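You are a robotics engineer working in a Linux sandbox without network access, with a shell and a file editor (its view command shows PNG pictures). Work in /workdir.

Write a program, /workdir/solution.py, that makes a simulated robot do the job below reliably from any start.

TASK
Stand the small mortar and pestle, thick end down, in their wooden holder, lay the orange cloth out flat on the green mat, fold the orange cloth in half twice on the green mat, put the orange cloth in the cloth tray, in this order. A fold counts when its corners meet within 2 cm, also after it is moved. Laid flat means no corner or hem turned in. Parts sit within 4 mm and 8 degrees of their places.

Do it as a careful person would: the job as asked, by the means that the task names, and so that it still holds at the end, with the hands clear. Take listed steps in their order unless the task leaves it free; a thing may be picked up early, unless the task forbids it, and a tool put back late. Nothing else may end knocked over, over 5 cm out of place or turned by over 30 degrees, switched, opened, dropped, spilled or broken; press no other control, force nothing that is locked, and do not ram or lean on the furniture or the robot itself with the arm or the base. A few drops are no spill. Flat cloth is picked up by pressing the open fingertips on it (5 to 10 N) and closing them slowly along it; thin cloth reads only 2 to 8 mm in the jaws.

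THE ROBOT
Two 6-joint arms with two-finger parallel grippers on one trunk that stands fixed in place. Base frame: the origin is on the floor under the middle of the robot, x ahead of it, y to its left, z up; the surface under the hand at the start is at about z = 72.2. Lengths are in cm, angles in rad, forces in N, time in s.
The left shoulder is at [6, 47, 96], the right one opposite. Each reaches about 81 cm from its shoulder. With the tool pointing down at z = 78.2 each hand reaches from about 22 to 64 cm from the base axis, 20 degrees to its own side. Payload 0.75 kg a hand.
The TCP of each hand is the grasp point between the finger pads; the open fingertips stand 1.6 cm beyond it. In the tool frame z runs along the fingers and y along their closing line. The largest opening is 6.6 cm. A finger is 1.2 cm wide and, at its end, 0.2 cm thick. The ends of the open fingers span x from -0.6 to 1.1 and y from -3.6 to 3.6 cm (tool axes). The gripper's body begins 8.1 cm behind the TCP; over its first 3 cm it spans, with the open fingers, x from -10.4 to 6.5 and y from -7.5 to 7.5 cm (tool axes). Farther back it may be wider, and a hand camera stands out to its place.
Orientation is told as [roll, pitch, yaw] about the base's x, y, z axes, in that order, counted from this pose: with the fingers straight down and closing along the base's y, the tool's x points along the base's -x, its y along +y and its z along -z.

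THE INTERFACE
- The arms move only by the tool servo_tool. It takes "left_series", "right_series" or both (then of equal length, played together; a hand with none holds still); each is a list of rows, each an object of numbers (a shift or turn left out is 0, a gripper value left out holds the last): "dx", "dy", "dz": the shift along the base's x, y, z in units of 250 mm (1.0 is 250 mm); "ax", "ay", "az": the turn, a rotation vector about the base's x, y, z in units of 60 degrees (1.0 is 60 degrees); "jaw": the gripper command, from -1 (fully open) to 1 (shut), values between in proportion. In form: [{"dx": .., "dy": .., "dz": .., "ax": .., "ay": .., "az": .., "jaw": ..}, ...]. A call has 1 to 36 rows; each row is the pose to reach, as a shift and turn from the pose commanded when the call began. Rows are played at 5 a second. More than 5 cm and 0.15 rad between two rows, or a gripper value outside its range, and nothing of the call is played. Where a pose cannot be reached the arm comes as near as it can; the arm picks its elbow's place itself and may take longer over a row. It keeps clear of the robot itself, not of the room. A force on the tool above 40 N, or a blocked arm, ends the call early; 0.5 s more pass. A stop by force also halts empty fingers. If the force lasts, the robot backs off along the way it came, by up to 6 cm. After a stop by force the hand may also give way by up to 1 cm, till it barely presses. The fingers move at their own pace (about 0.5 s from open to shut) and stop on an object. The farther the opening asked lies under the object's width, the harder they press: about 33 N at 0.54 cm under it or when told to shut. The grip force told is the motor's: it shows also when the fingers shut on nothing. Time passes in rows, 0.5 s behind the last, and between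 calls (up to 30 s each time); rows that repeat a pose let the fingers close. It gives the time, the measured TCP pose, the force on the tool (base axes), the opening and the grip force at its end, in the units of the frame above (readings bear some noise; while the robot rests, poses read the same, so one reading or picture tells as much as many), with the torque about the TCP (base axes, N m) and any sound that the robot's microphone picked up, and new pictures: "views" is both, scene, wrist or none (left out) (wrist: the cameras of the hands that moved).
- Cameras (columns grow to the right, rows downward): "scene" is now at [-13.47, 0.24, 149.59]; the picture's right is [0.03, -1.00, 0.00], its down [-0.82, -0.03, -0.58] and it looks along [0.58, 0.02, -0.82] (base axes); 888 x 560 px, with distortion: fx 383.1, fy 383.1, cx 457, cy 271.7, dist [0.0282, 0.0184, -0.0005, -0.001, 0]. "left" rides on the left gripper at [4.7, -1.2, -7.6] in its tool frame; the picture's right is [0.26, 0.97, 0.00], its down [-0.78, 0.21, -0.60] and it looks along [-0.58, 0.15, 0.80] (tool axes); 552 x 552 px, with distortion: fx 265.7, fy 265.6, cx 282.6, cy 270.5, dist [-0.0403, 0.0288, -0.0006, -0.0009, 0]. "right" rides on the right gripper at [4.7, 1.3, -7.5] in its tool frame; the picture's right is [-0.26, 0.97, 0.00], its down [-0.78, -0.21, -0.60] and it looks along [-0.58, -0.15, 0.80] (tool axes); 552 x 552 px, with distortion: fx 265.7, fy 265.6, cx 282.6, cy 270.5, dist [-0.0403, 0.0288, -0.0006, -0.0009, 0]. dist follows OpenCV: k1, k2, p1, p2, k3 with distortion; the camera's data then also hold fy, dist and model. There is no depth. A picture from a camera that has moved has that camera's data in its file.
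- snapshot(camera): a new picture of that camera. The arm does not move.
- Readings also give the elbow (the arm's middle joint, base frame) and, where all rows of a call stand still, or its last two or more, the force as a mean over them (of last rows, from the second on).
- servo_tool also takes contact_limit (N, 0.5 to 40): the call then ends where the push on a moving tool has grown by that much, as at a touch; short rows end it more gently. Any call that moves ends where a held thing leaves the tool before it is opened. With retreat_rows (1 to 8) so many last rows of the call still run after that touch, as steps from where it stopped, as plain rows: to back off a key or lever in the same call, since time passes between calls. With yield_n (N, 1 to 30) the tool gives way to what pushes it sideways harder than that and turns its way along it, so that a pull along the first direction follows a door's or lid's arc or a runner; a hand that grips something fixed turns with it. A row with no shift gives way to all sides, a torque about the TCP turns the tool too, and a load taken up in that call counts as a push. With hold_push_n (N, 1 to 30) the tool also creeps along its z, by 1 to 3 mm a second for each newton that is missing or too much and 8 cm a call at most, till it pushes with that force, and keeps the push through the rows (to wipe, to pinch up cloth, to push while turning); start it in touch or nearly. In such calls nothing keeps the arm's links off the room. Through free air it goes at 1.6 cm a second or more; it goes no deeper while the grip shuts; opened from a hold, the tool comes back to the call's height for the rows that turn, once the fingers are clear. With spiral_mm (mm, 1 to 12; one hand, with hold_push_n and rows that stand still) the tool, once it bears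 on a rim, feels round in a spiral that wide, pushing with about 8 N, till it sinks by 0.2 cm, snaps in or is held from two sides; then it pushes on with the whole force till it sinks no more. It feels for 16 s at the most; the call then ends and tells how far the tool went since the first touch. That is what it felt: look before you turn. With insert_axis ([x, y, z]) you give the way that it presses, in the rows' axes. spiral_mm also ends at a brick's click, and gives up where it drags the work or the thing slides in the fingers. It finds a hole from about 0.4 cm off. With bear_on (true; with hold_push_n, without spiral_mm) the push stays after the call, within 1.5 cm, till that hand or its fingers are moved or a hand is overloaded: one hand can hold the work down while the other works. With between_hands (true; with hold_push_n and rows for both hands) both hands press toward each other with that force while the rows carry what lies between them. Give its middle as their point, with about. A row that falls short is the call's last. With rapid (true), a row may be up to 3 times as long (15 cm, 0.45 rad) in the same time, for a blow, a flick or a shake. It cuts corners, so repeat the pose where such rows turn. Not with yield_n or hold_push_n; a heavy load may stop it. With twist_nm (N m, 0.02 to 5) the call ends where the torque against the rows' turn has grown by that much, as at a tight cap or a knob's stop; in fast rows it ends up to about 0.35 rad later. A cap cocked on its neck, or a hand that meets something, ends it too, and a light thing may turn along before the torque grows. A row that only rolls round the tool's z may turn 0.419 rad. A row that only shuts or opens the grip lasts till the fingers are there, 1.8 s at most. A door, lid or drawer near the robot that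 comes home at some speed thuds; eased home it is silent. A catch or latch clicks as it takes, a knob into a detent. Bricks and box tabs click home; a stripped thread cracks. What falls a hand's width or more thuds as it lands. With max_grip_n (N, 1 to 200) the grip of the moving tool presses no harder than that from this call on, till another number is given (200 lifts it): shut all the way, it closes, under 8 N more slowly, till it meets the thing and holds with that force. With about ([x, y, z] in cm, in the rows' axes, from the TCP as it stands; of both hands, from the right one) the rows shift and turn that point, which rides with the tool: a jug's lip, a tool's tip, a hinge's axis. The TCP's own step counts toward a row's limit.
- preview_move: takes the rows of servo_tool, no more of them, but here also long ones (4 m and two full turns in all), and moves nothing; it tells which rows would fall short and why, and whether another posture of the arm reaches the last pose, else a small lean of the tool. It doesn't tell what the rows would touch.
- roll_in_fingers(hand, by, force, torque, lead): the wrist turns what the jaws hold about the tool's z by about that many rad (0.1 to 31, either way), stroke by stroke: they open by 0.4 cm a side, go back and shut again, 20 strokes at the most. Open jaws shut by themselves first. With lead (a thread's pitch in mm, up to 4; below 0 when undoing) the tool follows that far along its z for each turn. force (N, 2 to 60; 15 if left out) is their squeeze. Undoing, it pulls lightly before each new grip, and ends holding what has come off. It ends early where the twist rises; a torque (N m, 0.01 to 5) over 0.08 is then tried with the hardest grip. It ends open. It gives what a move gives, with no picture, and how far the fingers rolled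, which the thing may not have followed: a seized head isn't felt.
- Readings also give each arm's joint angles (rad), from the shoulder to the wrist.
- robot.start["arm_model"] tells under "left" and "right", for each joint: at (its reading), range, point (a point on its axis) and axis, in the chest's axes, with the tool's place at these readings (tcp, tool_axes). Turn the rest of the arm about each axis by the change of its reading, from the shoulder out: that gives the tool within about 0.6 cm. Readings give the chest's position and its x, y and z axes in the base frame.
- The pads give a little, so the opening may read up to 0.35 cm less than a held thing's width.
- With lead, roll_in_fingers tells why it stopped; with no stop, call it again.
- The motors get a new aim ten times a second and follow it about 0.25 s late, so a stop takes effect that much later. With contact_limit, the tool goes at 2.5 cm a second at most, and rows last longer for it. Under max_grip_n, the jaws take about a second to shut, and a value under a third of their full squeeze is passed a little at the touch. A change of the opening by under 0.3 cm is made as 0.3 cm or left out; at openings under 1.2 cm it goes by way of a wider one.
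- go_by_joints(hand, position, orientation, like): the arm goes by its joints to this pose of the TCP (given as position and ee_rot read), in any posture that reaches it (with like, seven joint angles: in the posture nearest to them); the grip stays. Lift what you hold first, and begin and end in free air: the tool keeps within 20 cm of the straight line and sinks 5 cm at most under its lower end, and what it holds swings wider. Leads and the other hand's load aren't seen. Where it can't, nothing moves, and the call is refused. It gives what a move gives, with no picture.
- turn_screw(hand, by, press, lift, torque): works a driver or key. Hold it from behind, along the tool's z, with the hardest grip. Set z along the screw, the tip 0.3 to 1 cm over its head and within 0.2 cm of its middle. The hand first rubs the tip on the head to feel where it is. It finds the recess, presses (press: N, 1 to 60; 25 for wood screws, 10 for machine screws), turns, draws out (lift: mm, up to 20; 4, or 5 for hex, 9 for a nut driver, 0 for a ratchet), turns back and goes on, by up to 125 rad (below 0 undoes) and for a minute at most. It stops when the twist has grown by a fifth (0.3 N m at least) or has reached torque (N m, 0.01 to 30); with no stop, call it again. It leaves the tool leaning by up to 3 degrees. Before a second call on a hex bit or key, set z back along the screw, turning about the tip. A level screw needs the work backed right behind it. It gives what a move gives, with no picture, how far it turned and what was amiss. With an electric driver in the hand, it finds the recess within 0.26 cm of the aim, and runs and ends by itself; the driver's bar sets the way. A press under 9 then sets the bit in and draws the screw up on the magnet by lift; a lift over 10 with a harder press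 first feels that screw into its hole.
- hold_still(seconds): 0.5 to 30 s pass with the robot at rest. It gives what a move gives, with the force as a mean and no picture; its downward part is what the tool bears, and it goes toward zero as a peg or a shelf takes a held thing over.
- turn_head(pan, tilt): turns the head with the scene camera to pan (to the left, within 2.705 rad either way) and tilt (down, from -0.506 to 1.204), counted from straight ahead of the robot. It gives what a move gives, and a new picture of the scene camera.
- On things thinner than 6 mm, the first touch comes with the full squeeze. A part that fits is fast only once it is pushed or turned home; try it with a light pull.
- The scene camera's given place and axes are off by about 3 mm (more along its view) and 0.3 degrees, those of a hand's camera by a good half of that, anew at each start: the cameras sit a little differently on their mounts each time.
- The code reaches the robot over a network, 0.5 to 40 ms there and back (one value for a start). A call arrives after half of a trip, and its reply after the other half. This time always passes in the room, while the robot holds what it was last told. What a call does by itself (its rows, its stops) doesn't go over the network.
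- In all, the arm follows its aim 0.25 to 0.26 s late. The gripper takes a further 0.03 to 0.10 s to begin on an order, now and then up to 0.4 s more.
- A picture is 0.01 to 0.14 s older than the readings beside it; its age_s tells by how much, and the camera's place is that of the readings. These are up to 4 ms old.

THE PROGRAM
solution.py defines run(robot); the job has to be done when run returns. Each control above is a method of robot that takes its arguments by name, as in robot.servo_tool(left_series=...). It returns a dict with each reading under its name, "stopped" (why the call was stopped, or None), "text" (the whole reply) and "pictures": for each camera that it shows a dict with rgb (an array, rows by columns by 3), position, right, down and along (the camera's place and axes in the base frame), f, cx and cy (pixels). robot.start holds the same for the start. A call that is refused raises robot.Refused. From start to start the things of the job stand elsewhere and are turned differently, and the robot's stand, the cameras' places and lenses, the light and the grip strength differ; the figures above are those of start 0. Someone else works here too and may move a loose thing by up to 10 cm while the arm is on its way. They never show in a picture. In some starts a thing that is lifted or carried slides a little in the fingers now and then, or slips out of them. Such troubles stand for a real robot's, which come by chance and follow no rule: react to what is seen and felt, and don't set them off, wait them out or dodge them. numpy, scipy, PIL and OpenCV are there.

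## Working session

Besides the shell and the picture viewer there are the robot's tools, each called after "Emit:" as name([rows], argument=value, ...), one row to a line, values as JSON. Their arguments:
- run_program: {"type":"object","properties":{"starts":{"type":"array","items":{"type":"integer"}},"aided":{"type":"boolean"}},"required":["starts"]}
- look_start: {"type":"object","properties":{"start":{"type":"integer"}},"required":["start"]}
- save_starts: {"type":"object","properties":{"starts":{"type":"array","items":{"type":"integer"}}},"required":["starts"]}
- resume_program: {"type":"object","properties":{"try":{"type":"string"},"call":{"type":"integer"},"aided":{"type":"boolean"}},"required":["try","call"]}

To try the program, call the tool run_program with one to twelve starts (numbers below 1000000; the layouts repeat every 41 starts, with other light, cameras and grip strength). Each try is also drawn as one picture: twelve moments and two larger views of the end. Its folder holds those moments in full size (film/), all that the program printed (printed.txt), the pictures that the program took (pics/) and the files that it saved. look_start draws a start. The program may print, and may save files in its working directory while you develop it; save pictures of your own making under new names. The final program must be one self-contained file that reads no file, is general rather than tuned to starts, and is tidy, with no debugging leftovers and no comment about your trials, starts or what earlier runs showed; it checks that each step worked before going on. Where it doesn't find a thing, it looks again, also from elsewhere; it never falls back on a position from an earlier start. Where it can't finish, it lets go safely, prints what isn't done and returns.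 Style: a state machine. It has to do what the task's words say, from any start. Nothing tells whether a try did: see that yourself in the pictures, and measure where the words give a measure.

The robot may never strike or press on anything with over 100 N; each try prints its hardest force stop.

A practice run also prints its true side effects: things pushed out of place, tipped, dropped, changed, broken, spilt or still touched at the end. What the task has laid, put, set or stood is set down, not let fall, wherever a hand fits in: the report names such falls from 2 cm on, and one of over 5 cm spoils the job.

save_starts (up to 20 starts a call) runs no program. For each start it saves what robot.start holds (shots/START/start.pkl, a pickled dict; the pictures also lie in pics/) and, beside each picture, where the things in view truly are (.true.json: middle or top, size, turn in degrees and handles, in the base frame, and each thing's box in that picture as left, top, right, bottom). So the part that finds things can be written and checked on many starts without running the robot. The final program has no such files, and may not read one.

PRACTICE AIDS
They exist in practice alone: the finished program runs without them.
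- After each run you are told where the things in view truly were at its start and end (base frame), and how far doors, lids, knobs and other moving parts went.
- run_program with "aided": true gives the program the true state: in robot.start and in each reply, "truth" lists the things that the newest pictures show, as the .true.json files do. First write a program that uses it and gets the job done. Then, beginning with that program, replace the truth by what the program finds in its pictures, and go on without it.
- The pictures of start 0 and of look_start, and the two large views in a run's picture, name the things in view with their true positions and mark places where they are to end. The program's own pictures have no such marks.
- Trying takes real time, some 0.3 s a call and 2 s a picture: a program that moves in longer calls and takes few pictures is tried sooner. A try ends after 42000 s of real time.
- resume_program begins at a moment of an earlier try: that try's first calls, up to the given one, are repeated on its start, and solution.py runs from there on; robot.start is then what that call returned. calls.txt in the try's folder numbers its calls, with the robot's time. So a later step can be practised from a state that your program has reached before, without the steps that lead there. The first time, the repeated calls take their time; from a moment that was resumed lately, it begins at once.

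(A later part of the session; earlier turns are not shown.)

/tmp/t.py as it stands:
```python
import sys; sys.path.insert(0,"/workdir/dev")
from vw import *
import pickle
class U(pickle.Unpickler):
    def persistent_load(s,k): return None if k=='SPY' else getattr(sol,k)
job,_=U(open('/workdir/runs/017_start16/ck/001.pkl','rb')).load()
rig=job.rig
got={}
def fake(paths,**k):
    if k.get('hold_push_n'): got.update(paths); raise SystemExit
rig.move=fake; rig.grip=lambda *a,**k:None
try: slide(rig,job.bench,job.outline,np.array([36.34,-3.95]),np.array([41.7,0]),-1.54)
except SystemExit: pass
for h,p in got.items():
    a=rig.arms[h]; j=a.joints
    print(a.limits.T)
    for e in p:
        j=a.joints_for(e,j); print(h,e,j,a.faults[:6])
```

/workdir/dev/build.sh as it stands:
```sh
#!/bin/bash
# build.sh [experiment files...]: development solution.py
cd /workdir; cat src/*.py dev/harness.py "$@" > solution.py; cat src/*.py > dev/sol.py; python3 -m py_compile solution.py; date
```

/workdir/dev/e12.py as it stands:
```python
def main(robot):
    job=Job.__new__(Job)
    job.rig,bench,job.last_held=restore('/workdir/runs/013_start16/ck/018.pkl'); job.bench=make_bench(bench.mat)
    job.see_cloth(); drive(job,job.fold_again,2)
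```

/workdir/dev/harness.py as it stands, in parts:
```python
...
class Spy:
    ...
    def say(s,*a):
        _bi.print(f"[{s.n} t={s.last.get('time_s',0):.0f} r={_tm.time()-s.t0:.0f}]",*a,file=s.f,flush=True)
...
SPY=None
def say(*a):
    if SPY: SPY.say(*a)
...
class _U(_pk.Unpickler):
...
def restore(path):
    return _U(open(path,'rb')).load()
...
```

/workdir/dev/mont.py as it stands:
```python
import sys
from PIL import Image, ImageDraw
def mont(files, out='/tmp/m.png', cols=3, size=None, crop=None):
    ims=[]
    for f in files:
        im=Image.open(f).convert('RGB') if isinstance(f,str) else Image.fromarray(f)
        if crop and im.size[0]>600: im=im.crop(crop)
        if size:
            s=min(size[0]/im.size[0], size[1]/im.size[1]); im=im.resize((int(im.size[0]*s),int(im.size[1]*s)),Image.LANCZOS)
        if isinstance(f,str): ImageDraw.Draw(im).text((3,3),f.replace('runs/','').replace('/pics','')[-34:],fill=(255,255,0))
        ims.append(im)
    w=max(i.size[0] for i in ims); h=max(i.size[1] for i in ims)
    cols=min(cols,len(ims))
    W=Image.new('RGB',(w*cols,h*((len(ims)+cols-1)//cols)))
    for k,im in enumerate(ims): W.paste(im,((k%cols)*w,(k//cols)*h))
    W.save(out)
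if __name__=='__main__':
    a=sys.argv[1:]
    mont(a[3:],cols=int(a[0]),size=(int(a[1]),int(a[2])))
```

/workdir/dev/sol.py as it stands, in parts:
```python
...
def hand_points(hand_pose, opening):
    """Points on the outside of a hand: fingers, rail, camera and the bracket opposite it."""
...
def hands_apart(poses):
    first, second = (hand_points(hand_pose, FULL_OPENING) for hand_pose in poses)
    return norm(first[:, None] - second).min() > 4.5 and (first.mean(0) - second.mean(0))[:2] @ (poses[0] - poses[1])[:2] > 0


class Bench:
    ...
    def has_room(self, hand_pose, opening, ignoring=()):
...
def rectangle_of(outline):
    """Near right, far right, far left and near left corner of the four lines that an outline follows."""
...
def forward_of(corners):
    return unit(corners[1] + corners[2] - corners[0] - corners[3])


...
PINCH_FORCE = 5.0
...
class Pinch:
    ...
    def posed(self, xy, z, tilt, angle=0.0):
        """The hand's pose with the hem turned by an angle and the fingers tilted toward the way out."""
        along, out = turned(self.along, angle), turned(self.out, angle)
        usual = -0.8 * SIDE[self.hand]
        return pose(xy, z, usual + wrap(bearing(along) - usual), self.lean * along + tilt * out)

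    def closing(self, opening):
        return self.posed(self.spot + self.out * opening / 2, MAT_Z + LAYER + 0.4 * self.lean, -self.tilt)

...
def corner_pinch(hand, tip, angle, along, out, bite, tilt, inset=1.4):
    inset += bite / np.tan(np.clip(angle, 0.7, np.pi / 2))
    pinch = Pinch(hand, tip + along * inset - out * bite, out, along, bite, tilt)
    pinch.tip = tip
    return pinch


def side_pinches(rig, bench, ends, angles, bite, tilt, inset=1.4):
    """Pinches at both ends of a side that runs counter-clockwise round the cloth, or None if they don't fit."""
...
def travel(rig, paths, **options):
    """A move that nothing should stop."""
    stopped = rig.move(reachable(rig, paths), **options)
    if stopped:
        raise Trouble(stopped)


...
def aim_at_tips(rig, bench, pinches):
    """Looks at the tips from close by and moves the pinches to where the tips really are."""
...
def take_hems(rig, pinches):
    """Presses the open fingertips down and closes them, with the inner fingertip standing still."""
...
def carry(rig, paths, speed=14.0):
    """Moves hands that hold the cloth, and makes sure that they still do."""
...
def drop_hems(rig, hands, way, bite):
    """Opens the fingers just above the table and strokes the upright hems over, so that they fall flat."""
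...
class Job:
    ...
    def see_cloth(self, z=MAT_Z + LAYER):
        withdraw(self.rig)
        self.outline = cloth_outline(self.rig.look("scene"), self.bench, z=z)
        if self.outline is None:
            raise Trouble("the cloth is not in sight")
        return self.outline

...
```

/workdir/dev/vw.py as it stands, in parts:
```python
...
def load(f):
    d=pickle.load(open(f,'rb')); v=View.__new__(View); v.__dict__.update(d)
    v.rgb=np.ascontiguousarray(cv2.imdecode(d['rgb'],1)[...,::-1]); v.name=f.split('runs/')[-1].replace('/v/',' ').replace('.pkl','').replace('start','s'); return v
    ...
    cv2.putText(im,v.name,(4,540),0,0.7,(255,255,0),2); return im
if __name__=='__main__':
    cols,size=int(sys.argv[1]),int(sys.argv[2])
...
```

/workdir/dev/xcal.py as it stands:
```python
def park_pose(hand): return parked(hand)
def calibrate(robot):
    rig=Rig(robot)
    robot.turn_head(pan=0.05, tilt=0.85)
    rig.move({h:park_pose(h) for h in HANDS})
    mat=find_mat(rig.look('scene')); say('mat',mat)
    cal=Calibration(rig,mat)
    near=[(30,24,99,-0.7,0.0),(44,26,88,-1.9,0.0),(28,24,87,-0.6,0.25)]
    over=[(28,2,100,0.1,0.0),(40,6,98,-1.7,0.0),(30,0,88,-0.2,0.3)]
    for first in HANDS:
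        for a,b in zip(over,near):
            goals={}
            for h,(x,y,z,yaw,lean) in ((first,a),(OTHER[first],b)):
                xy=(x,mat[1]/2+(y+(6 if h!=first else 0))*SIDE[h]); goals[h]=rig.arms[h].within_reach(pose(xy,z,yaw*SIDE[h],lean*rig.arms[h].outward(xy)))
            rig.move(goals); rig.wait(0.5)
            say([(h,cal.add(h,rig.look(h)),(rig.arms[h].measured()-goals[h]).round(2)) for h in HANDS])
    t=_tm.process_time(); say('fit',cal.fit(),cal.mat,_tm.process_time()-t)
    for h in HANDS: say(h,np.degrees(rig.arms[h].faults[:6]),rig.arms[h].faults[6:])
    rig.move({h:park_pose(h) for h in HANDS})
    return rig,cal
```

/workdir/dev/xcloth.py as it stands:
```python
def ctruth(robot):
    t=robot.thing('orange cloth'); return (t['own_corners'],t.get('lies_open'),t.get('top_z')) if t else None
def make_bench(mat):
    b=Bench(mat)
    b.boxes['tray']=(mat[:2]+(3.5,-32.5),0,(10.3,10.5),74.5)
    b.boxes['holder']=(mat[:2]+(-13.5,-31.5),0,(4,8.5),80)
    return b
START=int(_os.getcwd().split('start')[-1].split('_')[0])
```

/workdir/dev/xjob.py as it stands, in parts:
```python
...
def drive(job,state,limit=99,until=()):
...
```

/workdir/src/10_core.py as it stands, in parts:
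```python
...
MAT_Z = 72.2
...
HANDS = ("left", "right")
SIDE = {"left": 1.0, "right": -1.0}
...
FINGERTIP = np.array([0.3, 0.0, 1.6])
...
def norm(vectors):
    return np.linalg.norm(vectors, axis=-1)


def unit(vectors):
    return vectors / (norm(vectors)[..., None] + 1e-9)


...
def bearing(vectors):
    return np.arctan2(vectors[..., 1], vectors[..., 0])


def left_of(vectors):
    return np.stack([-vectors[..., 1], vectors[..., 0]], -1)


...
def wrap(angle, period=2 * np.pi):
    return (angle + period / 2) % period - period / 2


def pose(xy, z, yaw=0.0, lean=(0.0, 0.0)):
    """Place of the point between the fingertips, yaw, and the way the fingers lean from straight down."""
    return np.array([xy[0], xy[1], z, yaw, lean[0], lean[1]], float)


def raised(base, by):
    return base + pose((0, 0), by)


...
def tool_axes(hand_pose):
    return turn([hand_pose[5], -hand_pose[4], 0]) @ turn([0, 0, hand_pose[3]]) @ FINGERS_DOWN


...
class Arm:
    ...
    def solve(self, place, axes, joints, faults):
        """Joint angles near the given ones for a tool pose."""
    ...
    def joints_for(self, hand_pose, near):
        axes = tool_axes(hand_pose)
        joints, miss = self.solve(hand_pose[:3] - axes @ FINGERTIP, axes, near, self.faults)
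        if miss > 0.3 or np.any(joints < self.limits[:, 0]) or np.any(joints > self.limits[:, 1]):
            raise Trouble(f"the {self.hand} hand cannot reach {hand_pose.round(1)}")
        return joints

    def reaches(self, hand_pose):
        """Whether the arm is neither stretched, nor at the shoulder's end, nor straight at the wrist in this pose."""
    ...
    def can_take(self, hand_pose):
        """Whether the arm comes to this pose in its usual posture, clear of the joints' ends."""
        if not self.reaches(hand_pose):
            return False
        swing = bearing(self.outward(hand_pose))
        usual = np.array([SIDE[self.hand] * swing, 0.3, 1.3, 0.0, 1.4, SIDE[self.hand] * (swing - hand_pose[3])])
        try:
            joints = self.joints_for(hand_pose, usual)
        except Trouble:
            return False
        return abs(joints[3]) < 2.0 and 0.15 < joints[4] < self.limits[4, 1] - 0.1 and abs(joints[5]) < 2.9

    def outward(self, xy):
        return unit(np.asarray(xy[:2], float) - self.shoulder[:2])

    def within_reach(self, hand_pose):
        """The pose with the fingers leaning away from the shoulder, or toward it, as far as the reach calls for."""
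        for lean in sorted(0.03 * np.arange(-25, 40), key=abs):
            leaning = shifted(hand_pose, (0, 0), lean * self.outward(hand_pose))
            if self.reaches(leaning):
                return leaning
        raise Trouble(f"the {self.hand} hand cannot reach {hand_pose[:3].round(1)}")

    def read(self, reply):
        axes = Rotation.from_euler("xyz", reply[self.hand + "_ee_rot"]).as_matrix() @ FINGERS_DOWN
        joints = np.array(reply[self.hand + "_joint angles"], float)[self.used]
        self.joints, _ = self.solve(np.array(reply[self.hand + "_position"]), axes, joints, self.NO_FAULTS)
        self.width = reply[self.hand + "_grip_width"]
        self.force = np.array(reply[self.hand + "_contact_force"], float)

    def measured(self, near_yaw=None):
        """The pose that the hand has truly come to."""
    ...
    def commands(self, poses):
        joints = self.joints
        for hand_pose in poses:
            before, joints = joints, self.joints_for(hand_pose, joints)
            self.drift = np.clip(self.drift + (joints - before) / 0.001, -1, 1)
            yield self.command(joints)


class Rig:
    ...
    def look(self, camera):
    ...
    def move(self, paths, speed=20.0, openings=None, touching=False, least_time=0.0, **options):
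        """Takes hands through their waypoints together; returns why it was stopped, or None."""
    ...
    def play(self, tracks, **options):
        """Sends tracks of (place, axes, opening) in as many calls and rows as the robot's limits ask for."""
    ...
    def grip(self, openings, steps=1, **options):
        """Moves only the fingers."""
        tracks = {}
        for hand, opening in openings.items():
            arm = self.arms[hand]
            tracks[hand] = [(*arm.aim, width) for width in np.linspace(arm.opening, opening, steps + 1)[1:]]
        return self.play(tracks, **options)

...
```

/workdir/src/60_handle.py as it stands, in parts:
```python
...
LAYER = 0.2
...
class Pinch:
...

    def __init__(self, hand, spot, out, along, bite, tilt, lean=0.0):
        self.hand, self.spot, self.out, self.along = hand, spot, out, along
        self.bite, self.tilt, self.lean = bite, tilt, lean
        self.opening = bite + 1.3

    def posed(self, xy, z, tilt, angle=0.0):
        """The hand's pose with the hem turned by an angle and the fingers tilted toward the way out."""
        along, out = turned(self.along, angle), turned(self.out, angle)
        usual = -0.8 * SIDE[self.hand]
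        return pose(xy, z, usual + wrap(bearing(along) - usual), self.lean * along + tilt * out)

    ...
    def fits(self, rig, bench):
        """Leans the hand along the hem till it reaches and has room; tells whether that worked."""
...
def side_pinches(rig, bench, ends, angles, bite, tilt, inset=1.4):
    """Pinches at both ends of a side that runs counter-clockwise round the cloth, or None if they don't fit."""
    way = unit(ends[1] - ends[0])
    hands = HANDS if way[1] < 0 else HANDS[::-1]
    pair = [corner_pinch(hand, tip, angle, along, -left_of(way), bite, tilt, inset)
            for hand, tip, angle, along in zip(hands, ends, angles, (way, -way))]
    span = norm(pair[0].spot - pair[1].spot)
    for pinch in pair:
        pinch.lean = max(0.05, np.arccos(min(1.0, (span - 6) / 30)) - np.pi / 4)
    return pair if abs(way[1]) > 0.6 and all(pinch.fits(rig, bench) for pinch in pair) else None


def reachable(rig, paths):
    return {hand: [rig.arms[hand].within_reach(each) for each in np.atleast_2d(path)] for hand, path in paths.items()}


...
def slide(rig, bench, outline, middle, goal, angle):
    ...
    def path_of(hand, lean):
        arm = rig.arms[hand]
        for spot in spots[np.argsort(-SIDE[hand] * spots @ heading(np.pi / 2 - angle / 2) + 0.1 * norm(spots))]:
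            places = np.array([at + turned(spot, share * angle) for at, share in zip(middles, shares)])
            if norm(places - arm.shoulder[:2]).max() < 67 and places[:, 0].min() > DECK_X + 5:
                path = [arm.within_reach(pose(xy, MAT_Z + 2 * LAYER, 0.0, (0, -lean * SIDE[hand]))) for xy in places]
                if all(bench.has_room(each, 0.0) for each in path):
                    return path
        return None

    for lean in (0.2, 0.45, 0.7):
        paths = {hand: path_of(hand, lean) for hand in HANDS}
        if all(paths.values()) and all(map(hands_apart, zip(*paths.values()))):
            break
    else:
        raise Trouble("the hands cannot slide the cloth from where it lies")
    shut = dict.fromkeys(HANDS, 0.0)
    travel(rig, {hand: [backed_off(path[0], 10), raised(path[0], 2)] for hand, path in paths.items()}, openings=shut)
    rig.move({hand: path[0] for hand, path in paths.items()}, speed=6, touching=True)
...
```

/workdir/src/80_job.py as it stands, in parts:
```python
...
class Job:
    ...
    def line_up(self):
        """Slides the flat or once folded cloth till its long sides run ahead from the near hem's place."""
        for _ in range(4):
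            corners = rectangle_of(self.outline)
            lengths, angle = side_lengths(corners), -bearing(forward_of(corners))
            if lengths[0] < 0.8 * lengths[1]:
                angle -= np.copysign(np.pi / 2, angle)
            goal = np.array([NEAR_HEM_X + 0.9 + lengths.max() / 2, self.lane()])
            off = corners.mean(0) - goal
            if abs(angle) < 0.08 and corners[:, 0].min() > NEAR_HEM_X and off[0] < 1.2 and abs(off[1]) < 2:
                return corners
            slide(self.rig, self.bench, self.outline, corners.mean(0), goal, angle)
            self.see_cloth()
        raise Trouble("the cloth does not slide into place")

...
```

View /tmp/m.png

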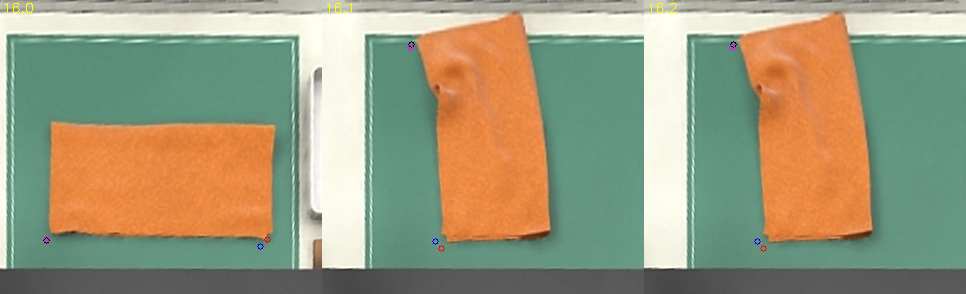

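```bash
cd /workdir; python3 - <<'E'
p='src/60_handle.py'; s=open(p).read()
s=s.replace("""                path = [arm.within_reach(pose(xy, MAT_Z + 2 * LAYER, 0.0, (0, -lean * SIDE[hand]))) for xy in places]
""","""                path = [arm.within_reach(pose(xy, MAT_Z + 2 * LAYER, yaw, lean * arm.outward(xy)))
                        for xy, yaw in zip(places, (shares - 0.5) * angle - 0.8 * SIDE[hand])]
""").replace("for lean in (0.2, 0.45, 0.7):","for lean in (0.3, 0.55, 0.8):")
open(p,'w').write(s)
p='src/80_job.py'; s=open(p).read()
s=s.replace("NEAR_HEM_X + 0.9 + lengths.max() / 2","NEAR_HEM_X + 0.7 + lengths.max() / 2")
open(p,'w').write(s)
E
dev/build.sh dev/xcal.py dev/xcloth.py dev/xjob.py dev/e12.py; sed -i 's/41.7,0/43.3,0/' /tmp/t.py; python3 /tmp/t.py | cut -c1-110
```

```text
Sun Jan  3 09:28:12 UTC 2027
[[-3.05 -1.82  0.03 -3.05 -1.83 -3.05]
 [ 3.05  1.22  3.11  3.05  2.2   3.05]]
left [31.99  9.16 72.6  -0.03  0.17 -0.25] [ 0.97  0.61  1.9  -0.07  0.4   0.91] [-0.   -0.01 -0.    0.07 -0.0
left [36.62 10.49 72.6  -0.29  0.19 -0.23] [ 0.87  0.65  1.82 -0.07  0.44  0.57] [-0.   -0.01 -0.    0.07 -0.0
left [41.31 10.92 72.6  -0.54  0.21 -0.21] [ 0.8   0.71  1.68 -0.07  0.52  0.24] [-0.   -0.01 -0.    0.07 -0.0
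left [45.82 10.46 72.6  -0.8   0.22 -0.2 ] [ 0.75  0.79  1.5  -0.07  0.61 -0.07] [-0.   -0.01 -0.    0.07 -0.0
left [49.94  9.19 72.6  -1.06  0.23 -0.2 ] [ 0.72  0.9   1.27 -0.07  0.74 -0.36] [-0.   -0.01 -0.    0.07 -0.0
left [53.48  7.23 72.6  -1.31  0.23 -0.19] [ 0.71  1.05  0.98 -0.07  0.89 -0.63] [-0.   -0.01 -0.    0.07 -0.0
left [56.27  4.75 72.6  -1.57  0.28 -0.23] [ 0.71  1.18  0.72 -0.07  0.95 -0.88] [-0.   -0.01 -0.    0.07 -0.0
[[-3.05 -1.82  0.03 -3.05 -1.83 -3.05]
 [ 3.05  1.22  3.11  3.05  2.2   3.05]]
right [ 41.09 -17.44  72.6    1.57   0.23   0.19] [ 0.7   0.6   1.9   0.06  0.34 -0.8 ] [ 0.01 -0.    0.   -0.
right [ 38.67 -17.55  72.6    1.31   0.22   0.2 ] [ 0.74  0.56  1.98  0.06  0.3  -0.51] [ 0.01 -0.    0.   -0.
right [ 36.17 -16.72  72.6    1.06   0.21   0.21] [ 0.79  0.54  2.03  0.06  0.27 -0.2 ] [ 0.01 -0.    0.   -0.
right [ 33.84 -14.97  72.6    0.8    0.2    0.23] [0.85 0.54 2.04 0.07 0.27 0.12] [ 0.01 -0.    0.   -0.06 -0.
right [ 31.9  -12.37  72.6    0.54   0.18   0.24] [0.92 0.55 2.01 0.07 0.28 0.44] [ 0.01 -0.    0.   -0.06 -0.
right [30.55 -9.04 72.6   0.29  0.16  0.25] [0.99 0.59 1.93 0.07 0.33 0.76] [ 0.01 -0.    0.   -0.06 -0.01 -0.
right [29.96 -5.16 72.6   0.03  0.15  0.26] [1.04 0.65 1.8  0.07 0.4  1.07] [ 0.01 -0.    0.   -0.06 -0.01 -0.
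```

Emit:
resume_program(try="013_start16", call=82, aided=true)

```text
start 16: the program ran to its end; ended at 161 s after 10 calls; force stops 0; side effects: none; picture: runs/019_start16/film.png
truly, at the start (base frame, cm): small cream mortar middle [24.8, 31.3, 73.7], turned -21.0 degrees; small cream pestle middle [26.2, 41.0, 75.5], turned 66.0 degrees; orange cloth middle [40.8, 33.9, 74.3], its own corners [[47.3, 31.9, 72.1], [40.1, 25.5, 72.1], [39.6, 29.5, 78.6], [41.8, 47.0, 72.2]], 22% lying open; green mat top [36.5, -2.0, 72.2], turned -90.0 degrees; cloth tray top [40.0, -34.5, 72.4], turned -90.0 degrees
truly, at the end (base frame, cm): small cream mortar middle [24.8, 31.3, 73.7], turned -21.0 degrees; small cream pestle middle [26.2, 41.0, 75.5], turned 66.0 degrees; orange cloth middle [42.7, 1.5, 72.4], its own corners [[26.6, 8.0, 72.5], [27.6, 9.0, 72.5], [57.8, 9.6, 72.3], [57.6, 9.6, 72.1]], 50% lying open; green mat top [36.5, -2.0, 72.2], turned -90.0 degrees; cloth tray top [40.0, -34.5, 72.4], turned -90.0 degrees; wooden mortar holder middle [23.0, -33.5, 73.7], turned -90.0 degrees; cloth tray middle [40.0, -34.5, 73.2], turned -90.0 degrees
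```

```bash
cd /workdir; dev/lg '019*' . 330; cd dev; FROM=0 python3 top.py 7 4 '019*'
```

```text
== 019_start16
[1 t=146 r=1] LOOK 517 [[16.6, 32.0, 15.93, 31.84], [-0.39, -0.61, 0.01, -0.6]] [[27.9, -19.1, 72.5], [26.9, -18.1, 72.6], [27.7, 12.5, 72.6], [27.9, 12.4, 72.3]], 0.52, 73.9
[1 t=146 r=1] checkpoint fold_again
[6 t=160 r=27] slide <383> [36.34, -3.95] [43.3, 0.0] -1.54 -> None 
[7 t=160 r=28] LOOK 499 [[31.97, 16.04, 31.28, 15.81], [-1.17, -0.57, -0.3, -0.57]] [[26.6, 8.0, 72.5], [27.6, 9.0, 72.5], [57.8, 9.6, 72.3], [57.6, 9.6, 72.1]], 0.5, 73.8
[7 t=160 r=28] TROUBLE the near hem is out of reach
[9 t=161 r=29] checkpoint judge_cloth
[10 t=161 r=30] LOOK 500 [[32.01, 16.05, 31.26, 15.81], [-1.21, -0.61, -0.28, -0.58]] [[26.6, 8.0, 72.5], [27.6, 9.0, 72.5], [57.8, 9.6, 72.3], [57.6, 9.6, 72.1]], 0.5, 73.8
[10 t=161 r=30] end
```

View /tmp/m.png

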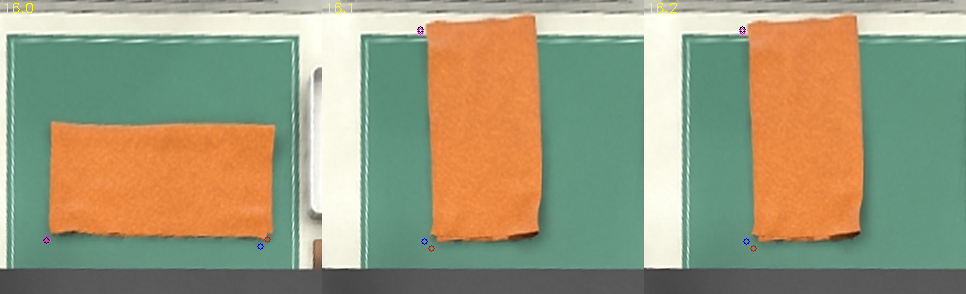

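```bash
cd /workdir/dev; cat >> vw.py <<'E'
E
python3 - <<'E'
s=open('vw.py').read()
s=s.replace("if __name__","""class _U(pickle.Unpickler):
    def persistent_load(s,k): return None if k=='SPY' else getattr(sol,k)
def ck(run,n): return _U(open(glob.glob(f'/workdir/runs/{run}/ck/{n:03d}.pkl')[0],'rb')).load()
if __name__""")
open('vw.py','w').write(s)
E
cat > t.py <<'E'
from vw import *
job,_=ck('019*',9); rig,bench=job.rig,job.bench
c=rectangle_of(job.outline); print(c,bench.mat,rig.scene_shift)
ends=c[[3,0]]; way=unit(ends[1]-ends[0])
for hand,tip,along in zip(HANDS,ends,(way,-way)):
    p=corner_pinch(hand,tip,1.57,along,-left_of(way),2.4,.15,2.0); a=rig.arms[hand]
    for p.lean in (0.3,0.45,0.6,0.75):
        e=raised(p.closing(p.opening),-.3)
        sw=bearing(a.outward(e)); us=np.array([SIDE[hand]*sw,.3,1.3,0,1.4,SIDE[hand]*(sw-e[3])])
        try: j=a.joints_for(e,us)
        except Trouble as t: j=a.solve(e[:3]-tool_axes(e)@FINGERTIP,tool_axes(e),us,a.faults)
        print(hand,e,a.reaches(e),bench.has_room(e,p.opening),a.can_take(e),j, a.joints_for(e,a.joints))
E
python3 t.py
```

```text
[[27.92 -8.01]
 [59.88 -7.15]
 [58.65  8.84]
 [27.39  7.8 ]] [37.18 -2.76 -0.01] [ 0.49 -1.13  0.  ]
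left [28.01  5.81 72.22 -1.54  0.16 -0.29] True True True [ 1.09  0.63  1.89 -0.09  0.35 -0.45] [ 1.09  0.63  1.89 -0.09  0.35 -0.45]
left [28.01  5.81 72.28 -1.54  0.16 -0.44] False True False [ 1.05  0.61  2.    0.7   0.16 -1.25] [ 1.05  0.61  2.    0.7   0.16 -1.26]
left [28.01  5.81 72.34 -1.54  0.17 -0.59] False True False [ 1.01  0.62  2.09 -0.89 -0.17  0.32] [ 1.01  0.62  2.09  2.25  0.27 -2.83]Traceback (most recent call last):
  File "/workdir/dev/t.py", line 12, in <module>
    print(hand,e,a.reaches(e),bench.has_room(e,p.opening),a.can_take(e),j, a.joints_for(e,a.joints))
                                                                           ~~~~~~~~~~~~^^^^^^^^^^^^
  File "/workdir/dev/sol.py", line 193, in joints_for
    raise Trouble(f"the {self.hand} hand cannot reach {hand_pose.round(1)}")
sol.Trouble: the left hand cannot reach [28.   5.8 72.4 -1.5  0.2 -0.7]
```

```bash
cd /workdir; python3 - <<'E'
p='src/60_handle.py'; s=open(p).read()
s=s.replace("""    def __init__(self, hand, spot, out, along, bite, tilt, lean=0.0):
        self.hand, self.spot, self.out, self.along = hand, spot, out, along
        self.bite, self.tilt, self.lean = bite, tilt, lean
""","""    def __init__(self, hand, spot, out, along, bite, tilt):
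        self.hand, self.spot, self.out, self.along = hand, spot, out, along
        self.bite, self.tilt, self.lean, self.facing = bite, tilt, 0.0, 1
""").replace("wrap(bearing(along) - usual)","wrap(bearing(self.facing * along) - usual)")
old=s[s.index("    span = norm(pair[0].spot"):s.index("def reachable")]
new='''    for facing, lean in ((1, 0.05), (1, 0.2), (-1, 0.05), (-1, 0.2), (-1, 0.28), (-1, 0.36)):
        for pinch in pair:
            pinch.facing, pinch.lean = facing, lean
        if abs(way[1]) > 0.6 and all(pinch.fits(rig, bench) for pinch in pair) \\
                and hands_apart([pinch.closing(0.0) for pinch in pair]):
            return pair
    return None


'''
s=s.replace(old,new)
open(p,'w').write(s)
E
cat > dev/e13.py <<'E'
def main(robot):
    job,_=restore('/workdir/runs/019_start16/ck/009.pkl')
    job.see_cloth(); drive(job,job.fold_again,2)
E
tail -3 runs/019_start16/calls.txt | cut -c1-100; dev/build.sh dev/xcal.py dev/xcloth.py dev/xjob.py dev/e13.py
```

```text
90 160.2 s snapshot
91 161.2 s servo_tool
92 161.2 s snapshot
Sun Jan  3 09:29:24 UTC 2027
```

Emit:
resume_program(try="019_start16", call=91, aided=true)

```text
start 16: the program ran to its end; ended at 162 s after 4 calls; force stops 0; side effects: none; picture: runs/020_start16/film.png
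truly, at the start (base frame, cm): small cream mortar middle [24.8, 31.3, 73.7], turned -21.0 degrees; small cream pestle middle [26.2, 41.0, 75.5], turned 66.0 degrees; orange cloth middle [40.8, 33.9, 74.3], its own corners [[47.3, 31.9, 72.1], [40.1, 25.5, 72.1], [39.6, 29.5, 78.6], [41.8, 47.0, 72.2]], 22% lying open; green mat top [36.5, -2.0, 72.2], turned -90.0 degrees; cloth tray top [40.0, -34.5, 72.4], turned -90.0 degrees
truly, at the end (base frame, cm): small cream mortar middle [24.8, 31.3, 73.7], turned -21.0 degrees; small cream pestle middle [26.2, 41.0, 75.5], turned 66.0 degrees; orange cloth middle [42.7, 1.5, 72.4], its own corners [[26.6, 8.0, 72.5], [27.6, 9.0, 72.5], [57.8, 9.6, 72.3], [57.6, 9.6, 72.1]], 50% lying open; green mat top [36.5, -2.0, 72.2], turned -90.0 degrees; cloth tray top [40.0, -34.5, 72.4], turned -90.0 degrees; wooden mortar holder middle [23.0, -33.5, 73.7], turned -90.0 degrees; cloth tray middle [40.0, -34.5, 73.2], turned -90.0 degrees
```

```bash
cd /workdir; dev/lg '020*' . 330; python3 dev/vw.py 5 330 '020*:*'
```

```text
== 020_start16
[1 t=161 r=1] LOOK 500 [[32.01, 16.05, 31.27, 15.81], [-1.21, -0.6, -0.3, -0.57]] [[26.6, 8.0, 72.5], [27.6, 9.0, 72.5], [57.8, 9.6, 72.3], [57.6, 9.6, 72.1]], 0.5, 73.8
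[1 t=161 r=1] checkpoint fold_again
[1 t=161 r=1] TROUBLE the near hem is out of reach
[3 t=162 r=3] checkpoint judge_cloth
[4 t=162 r=3] LOOK 500 [[32.03, 16.05, 31.27, 15.81], [-1.21, -0.61, -0.29, -0.58]] [[26.6, 8.0, 72.5], [27.6, 9.0, 72.5], [57.8, 9.6, 72.3], [57.6, 9.6, 72.1]], 0.5, 73.8
[4 t=162 r=3] end
```

View /tmp/m.png

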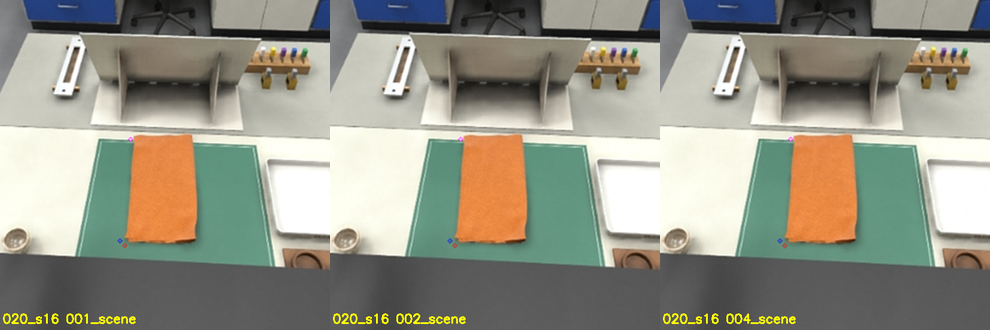

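```bash
cd /workdir/dev; cat > t.py <<'E'
from vw import *
job,_=ck('019*',9); rig,bench=job.rig,job.bench
c=rectangle_of(job.outline)
ends=c[[3,0]]; way=unit(ends[1]-ends[0])
ps=[corner_pinch(hand,tip,1.57,along,-left_of(way),2.4,.15,2.0) for hand,tip,along in zip(HANDS,ends,(way,-way))]
for lean in (0.2,0.28,0.36):
    for p in ps:
        p.lean=lean; p.facing=-1; hand=p.hand; a=rig.arms[hand]
        e=raised(p.closing(p.opening),-.3)
        sw=bearing(a.outward(e)); us=np.array([SIDE[hand]*sw,.3,1.3,0,1.4,SIDE[hand]*(sw-e[3])])
        j=a.solve(e[:3]-tool_axes(e)@FINGERTIP,tool_axes(e),us,a.faults)
        print(hand,e,a.reaches(e),bench.has_room(e,p.opening),a.can_take(e),us,j)
    A,B=(hand_points(p.closing(0),6.6) for p in ps); print(norm(A[:,None]-B).min())
E
python3 t.py; grep -n "usual = np" ../src/10_core.py
```

```text
left [28.01  5.81 72.18  1.6   0.16 -0.19] True True False [-1.08  0.3   1.3   0.    1.4  -2.68] (array([ 1.1 ,  0.65,  1.83, -0.19,  0.49, -3.49]), np.float64(0.0054032635450031825))
right [28.41 -5.99 72.18 -1.54  0.14  0.2 ] True True False [-1.07  0.3   1.3   0.    1.4  -2.61] (array([ 1.08,  0.64,  1.83, -0.01,  0.43, -3.54]), np.float64(0.0016369754711901973))
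3.4064683211770643
left [28.01  5.81 72.21  1.6   0.16 -0.27] True True False [-1.08  0.3   1.3   0.    1.4  -2.68] (array([ 1.09,  0.63,  1.9 , -0.11,  0.36, -3.58]), np.float64(0.00054322517571758))
right [28.41 -5.99 72.21 -1.54  0.14  0.28] True True False [-1.07  0.3   1.3   0.    1.4  -2.61] (array([ 1.06,  0.62,  1.9 ,  0.12,  0.31, -3.67]), np.float64(0.0003350479817815296))
5.107754182089855
left [28.01  5.81 72.24  1.6   0.16 -0.35] True True False [-1.08  0.3   1.3   0.    1.4  -2.68] (array([ 1.07,  0.62,  1.96,  0.08,  0.25, -3.77]), np.float64(0.0012508240126931712))
right [28.41 -5.99 72.24 -1.54  0.14  0.36] True True False [-1.07  0.3   1.3   0.    1.4  -2.61] (array([ 1.03,  0.61,  1.95, -2.74, -0.19, -0.82]), np.float64(0.00025598883413137233))
6.851307082196765
215:        usual = np.array([SIDE[self.hand] * swing, 0.3, 1.3, 0.0, 1.4, SIDE[self.hand] * (swing - hand_pose[3])])
```

```bash
cd /workdir; python3 - <<'E'
p='src/10_core.py'; s=open(p).read()
s=s.replace("""        swing = bearing(self.outward(hand_pose))
        usual = np.array([SIDE[self.hand] * swing, 0.3, 1.3, 0.0, 1.4, SIDE[self.hand] * (swing - hand_pose[3])])
""","""        swing = -SIDE[self.hand] * bearing(self.outward(hand_pose))
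        usual = np.array([swing, 0.6, 1.5, 0.0, 0.9, swing + SIDE[self.hand] * hand_pose[3]])
""")
open(p,'w').write(s)
E
dev/build.sh dev/xcal.py dev/xcloth.py dev/xjob.py dev/e13.py; cd dev; cat > t.py <<'E'
from vw import *
job,_=ck('019*',9); rig,bench=job.rig,job.bench
c=rectangle_of(job.outline)
print([(p.lean,p.facing) for p in side_pinches(rig,bench,c[[3,0]],[1.57]*2,2.4,.15,2.)])
E
python3 t.py
```

```text
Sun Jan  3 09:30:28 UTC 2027
[(np.float64(0.28), -1), (np.float64(0.28), -1)]
```

Emit:
resume_program(try="019_start16", call=91, aided=true)

```text
start 16: the program ran to its end; ended at 191 s after 22 calls; force stops 0; side effects: none; picture: runs/021_start16/film.png
truly, at the start (base frame, cm): small cream mortar middle [24.8, 31.3, 73.7], turned -21.0 degrees; small cream pestle middle [26.2, 41.0, 75.5], turned 66.0 degrees; orange cloth middle [40.8, 33.9, 74.3], its own corners [[47.3, 31.9, 72.1], [40.1, 25.5, 72.1], [39.6, 29.5, 78.6], [41.8, 47.0, 72.2]], 22% lying open; green mat top [36.5, -2.0, 72.2], turned -90.0 degrees; cloth tray top [40.0, -34.5, 72.4], turned -90.0 degrees
truly, at the end (base frame, cm): small cream mortar middle [24.8, 31.3, 73.7], turned -21.0 degrees; small cream pestle middle [26.2, 41.0, 75.5], turned 66.0 degrees; orange cloth middle [50.1, 1.7, 72.8], its own corners [[42.5, -1.8, 73.5], [58.2, 9.5, 72.8], [57.9, 9.7, 72.2], [57.7, 9.6, 72.1]], 26% lying open; green mat top [36.5, -2.0, 72.2], turned -90.0 degrees; cloth tray top [40.0, -34.5, 72.4], turned -90.0 degrees; wooden mortar holder middle [23.0, -33.5, 73.7], turned -90.0 degrees; cloth tray middle [40.0, -34.5, 73.2], turned -90.0 degrees
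```

```bash
cd /workdir; dev/lg '021*' . 330; python3 dev/vw.py 5 330 '021*:*'
```

```text
== 021_start16
[1 t=161 r=1] LOOK 500 [[32.03, 16.06, 31.28, 15.81], [-1.21, -0.61, -0.29, -0.59]] [[26.6, 8.0, 72.5], [27.6, 9.0, 72.5], [57.8, 9.6, 72.3], [57.6, 9.6, 72.1]], 0.5, 73.8
[1 t=161 r=1] checkpoint fold_again
[3 t=166 r=4] tip_near [27.39, 7.8] -> [27.49, 7.5] 
[4 t=166 r=5] tip_near [27.93, -8.0] -> [28.04, -6.97] 
[7 t=176 r=32] take_hems ['P', 'l', [29.96, 5.58], [-1.0, -0.03], 0.28, 'P', 'r', [30.37, -4.89], [-1.0, -0.03], 0.28] -> None [0.18, 0.34], [[-0.04, -0.66, 0.19], [-0.02, 0.7, 0.1]]
[8 t=178 r=39] carry -> None [0.18, 0.21]
[11 t=181 r=47] carry -> None [0.18, 0.21]
[12 t=181 r=48] tip_near [58.65, 8.84] -> [58.95, 8.91] 
[13 t=181 r=48] tip_near [59.94, -7.17] -> [59.53, -7.07] 
[14 t=183 r=56] carry -> None [0.18, 0.21]
[20 t=190 r=71] LOOK 256 [[16.15, 16.27, 15.69, 16.4], [-1.09, -0.57, -0.56, -0.64]] [[42.5, -1.8, 73.5], [58.2, 9.5, 72.8], [57.9, 9.7, 72.2], [57.7, 9.6, 72.1]], 0.26, 75.5
[20 t=190 r=71] checkpoint put_in_tray
[20 t=190 r=71] TROUBLE the hands cannot slide the cloth from where it lies
[22 t=191 r=73] end
```

View /tmp/m.png

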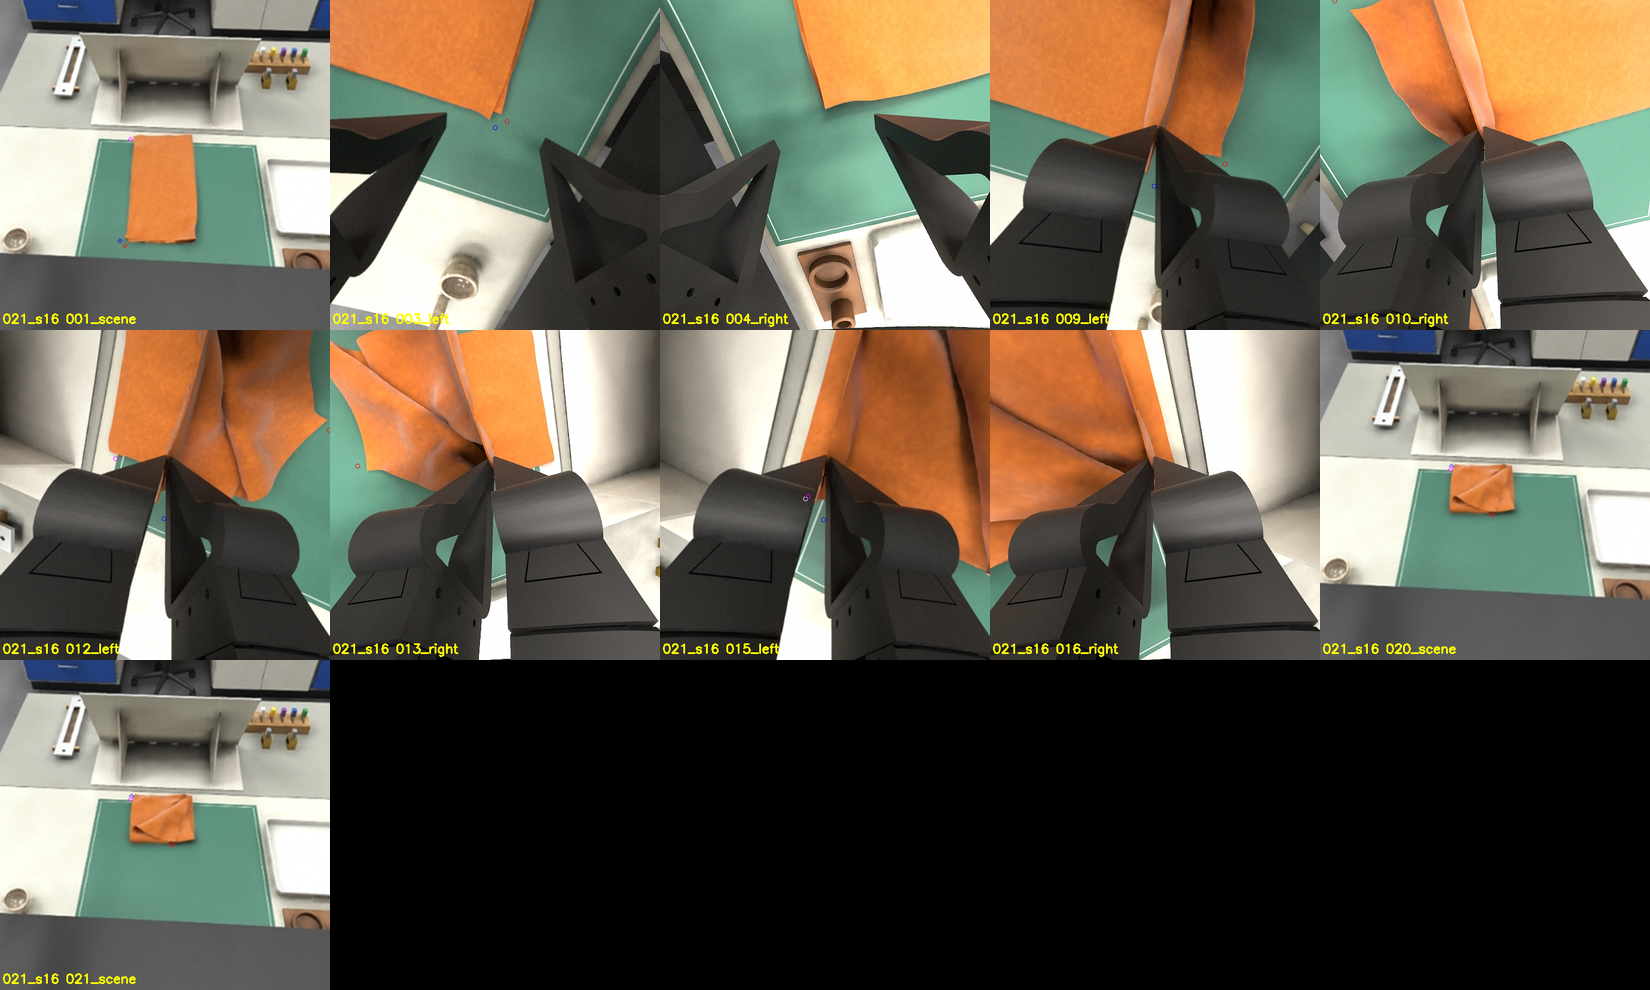

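```bash
cd /workdir
cat > dev/e14.py <<'E'
def touch(rig,hand,xy,f=5):
    p=pose(xy,MAT_Z+.3,-.8*SIDE[hand],0.3*rig.arms[hand].outward(xy))
    travel(rig,{hand:raised(p,2)},openings={hand:0})
    rig.move({hand:p},speed=6,touching=True); rig.grip({hand:0},steps=6,hold_push_n=f)
    say('touch',xy,rig.arms[hand].measured()[2],rig.arms[hand].force); travel(rig,{hand:raised(p,2)})
def main(robot):
    job,_=restore('/workdir/runs/019_start16/ck/009.pkl'); rig,bench=job.rig,job.bench
    for xy in ((38,11),(38,5),(41,11),(41,5)): touch(rig,'left',xy)
    for tilt in (0.25,0.25,0.2):
        c=rectangle_of(job.see_cloth()); ahead=forward_of(c)
        ps=side_pinches(rig,bench,c[[3,0]],[np.pi/2]*2,2.4,0.1,2.0)
        for p in ps: p.tilt=tilt
        aim_at_tips(rig,bench,ps); take_hems(rig,ps); rig.look('left')
        th=lambda st:{p.hand:[p.posed(p.spot+ahead*d,MAT_Z+h,-t) for d,h,t in st] for p in ps}
        carry(rig,th([(1,3,.1),(4,7,.1)]),speed=10); rig.look('left'); say(ctruth(robot))
        carry(rig,th([(1,3,.0),(0,1.2,-.2)]),speed=10)
        drop_hems(rig,HANDS,-ahead,2.4)
    job.see_cloth()
E
dev/build.sh dev/xcal.py dev/xcloth.py dev/xjob.py dev/e14.py
```

```text
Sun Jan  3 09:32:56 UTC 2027
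```

Emit:
resume_program(try="019_start16", call=91, aided=true)

```text
start 16: the program ran to its end; ended at 194 s after 22 calls; force stops 0; side effects: none; picture: runs/022_start16/film.png
truly, at the start (base frame, cm): small cream mortar middle [24.8, 31.3, 73.7], turned -21.0 degrees; small cream pestle middle [26.2, 41.0, 75.5], turned 66.0 degrees; orange cloth middle [40.8, 33.9, 74.3], its own corners [[47.3, 31.9, 72.1], [40.1, 25.5, 72.1], [39.6, 29.5, 78.6], [41.8, 47.0, 72.2]], 22% lying open; green mat top [36.5, -2.0, 72.2], turned -90.0 degrees; cloth tray top [40.0, -34.5, 72.4], turned -90.0 degrees
truly, at the end (base frame, cm): small cream mortar middle [24.8, 31.3, 73.7], turned -21.0 degrees; small cream pestle middle [26.2, 41.0, 75.5], turned 66.0 degrees; orange cloth middle [42.8, 1.5, 72.4], its own corners [[26.8, 8.1, 72.5], [27.8, 9.0, 72.5], [57.8, 9.6, 72.3], [57.6, 9.6, 72.1]], 50% lying open; green mat top [36.5, -2.0, 72.2], turned -90.0 degrees; wooden mortar holder middle [23.0, -33.5, 73.7], turned -90.0 degrees; cloth tray middle [40.0, -34.5, 73.2], turned -90.0 degrees
              ~~~~~~~~~^^^^^^^^
  File "solution.py", line 1160, in g
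    r=f(*a,**k); say(' ',name,*[_short(x) for x in a if not isinstance(x,dict)],'->',_short(r),after(a) if after else ''); return r
  File "solution.py", line 802, in take_hems
    travel(rig, {hand: backed_off(start, 3.5) for hand, start in starts.items()}, openings=dict.fromkeys(starts, opening))
    ~~~~~~^^^^^^^^^^^^^^^^^^^^^^^^^^^^^^^^^^^^^^^^^^^^^^^^^^^^^^^^^^^^^^^^^^^^^^^^^^^^^^^^^^^^^^^^^^^^^^^^^^^^^^^^^^^^^^^^
  File "solution.py", line 774, in travel
    raise Trouble(stopped)
<run_path>.Trouble: a hand fell short
```

```bash
cd /workdir; dev/lg '022*' . 260; python3 dev/vw.py 5 330 '022*:*left*' '022*:*scene*'
```

```text
== 022_start16
[3 t=167 r=4] touch 38, 11 72.47727577966602 [-2.3 3.6 4.5]
[7 t=173 r=14] touch 38, 5 72.71598356779936 [-5. 5.9 8.4]
[11 t=178 r=20] touch 41, 11 72.53256093209811 [-5.3 4.5 6.8]
[15 t=183 r=28] touch 41, 5 72.72126174323454 [-5.3 7. 9.2]
[18 t=188 r=34] LOOK 499 [[32.19, 15.97, 30.99, 15.99], [-1.38, -0.61, -0.23, -0.57]] [[26.8, 8.1, 72.5], [27.8, 9.0, 72.5], [57.8, 9.6, 72.3], [57.6, 9.6, 72.1]], 0.5, 73.8
[20 t=192 r=37] tip_near [27.61, 7.8] -> [27.55, 8.5] 
[21 t=192 r=38] tip_near [27.87, -8.19] -> [27.99, -6.93] 
[22 t=194 r=39] TEXT left hand out of reach, approached as far as the arm can: row 2 row 2: the arm would meet the robot's body; short by 1.5 cm and 0.017 rad
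[22 t=194 r=39] Traceback most recent call last:
 File "solution.py", line 1116, in run
 try: mainSPY
 ~~~~^^^^^
 File "solution.py", line 1192, in main
 aim_at_tipsrig,bench,ps; take_hemsrig,ps; rig.look'left'
 ~~~~~~~~~^^^^^^^^
 File "solution.py", line 1160, in g
 r=f*a,**k; say' ',name,*[_shortx for x in a if not isinstancex,dict],'->',_shortr,aftera if after else ''; return r
 File "solution.py", line 802, in take_hems
 travelrig, {hand: backed_offstart, 3.5 for hand, start in starts.items}, openings=dict.fromkeysstarts, opening
 ~~~~~~^^^^^^^^^^^^^^^^^^^^^^^^^^^^^^^^^^^^^^^^^^^^^^^^^^^^^^^^^^^^^^^^^^^^^^^^^^^^^^^^^^^^^^^^^^^^^^^^^^^^^^^^^^^^^^^^
 File "solution.py", line 774, in travel
 raise Troublestopped
<run_path>.Trouble: a hand fell short
[22 t=194 r=39] end
```

View /tmp/m.png

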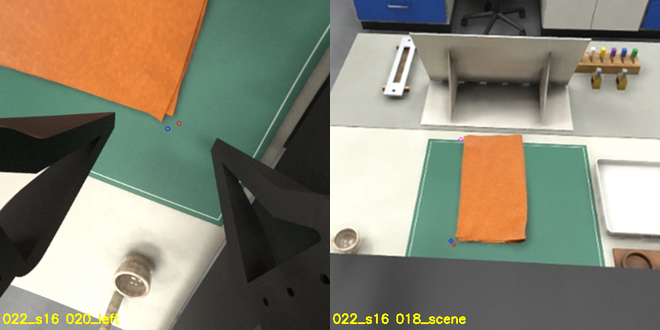

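```bash
cd /workdir; cat > dev/xfilm.py <<'E'
def film_hems(rig, pinches, cams=('left',), force=PINCH_FORCE, n=6):
    opening = pinches[0].opening
    starts = {pinch.hand: pinch.closing(opening) for pinch in pinches}
    travel(rig, {hand: raised(start, 3.5) for hand, start in starts.items()}, openings=dict.fromkeys(starts, opening))
    rig.move({hand: raised(start, 0.1) for hand, start in starts.items()}, speed=6, touching=True)
    allo=np.linspace(opening,0,2*n+1)
    for openings in [[opening]*3]+[allo[1+2*i:3+2*i] for i in range(n)]:
        tracks = {}
        for pinch in pinches:
            arm=rig.arms[pinch.hand]
            aims = arm.commands([pinch.closing(each) for each in openings])
            tracks[pinch.hand] = [(*aim, each) for aim, each in zip(aims, openings)]
        rig.play(tracks, hold_push_n=force)
        for c in cams: rig.look(c)
        a=rig.arms[cams[0]]; say(a.width,a.measured(),a.force,ctruth(SPY)[0][:2])
    for pinch in pinches:
        rig.arms[pinch.hand].goal = pinch.closing(0.0)
E
cat > dev/e14.py <<'E'
def main(robot):
    job,_=restore('/workdir/runs/019_start16/ck/009.pkl'); rig,bench=job.rig,job.bench
    for tilt in (0.15,):
        c=rectangle_of(job.see_cloth()); ahead=forward_of(c)
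        ps=side_pinches(rig,bench,c[[3,0]],[np.pi/2]*2,2.4,tilt,2.0)
        aim_at_tips(rig,bench,ps); film_hems(rig,ps)
        th=lambda st:{p.hand:[p.posed(p.spot+ahead*d,MAT_Z+h,-t) for d,h,t in st] for p in ps}
        carry(rig,th([(1,3,.1)]),speed=10); rig.look('left'); say(ctruth(robot))
E
dev/build.sh dev/xcal.py dev/xcloth.py dev/xjob.py dev/xfilm.py dev/e14.py
```

```text
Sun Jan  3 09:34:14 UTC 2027
```

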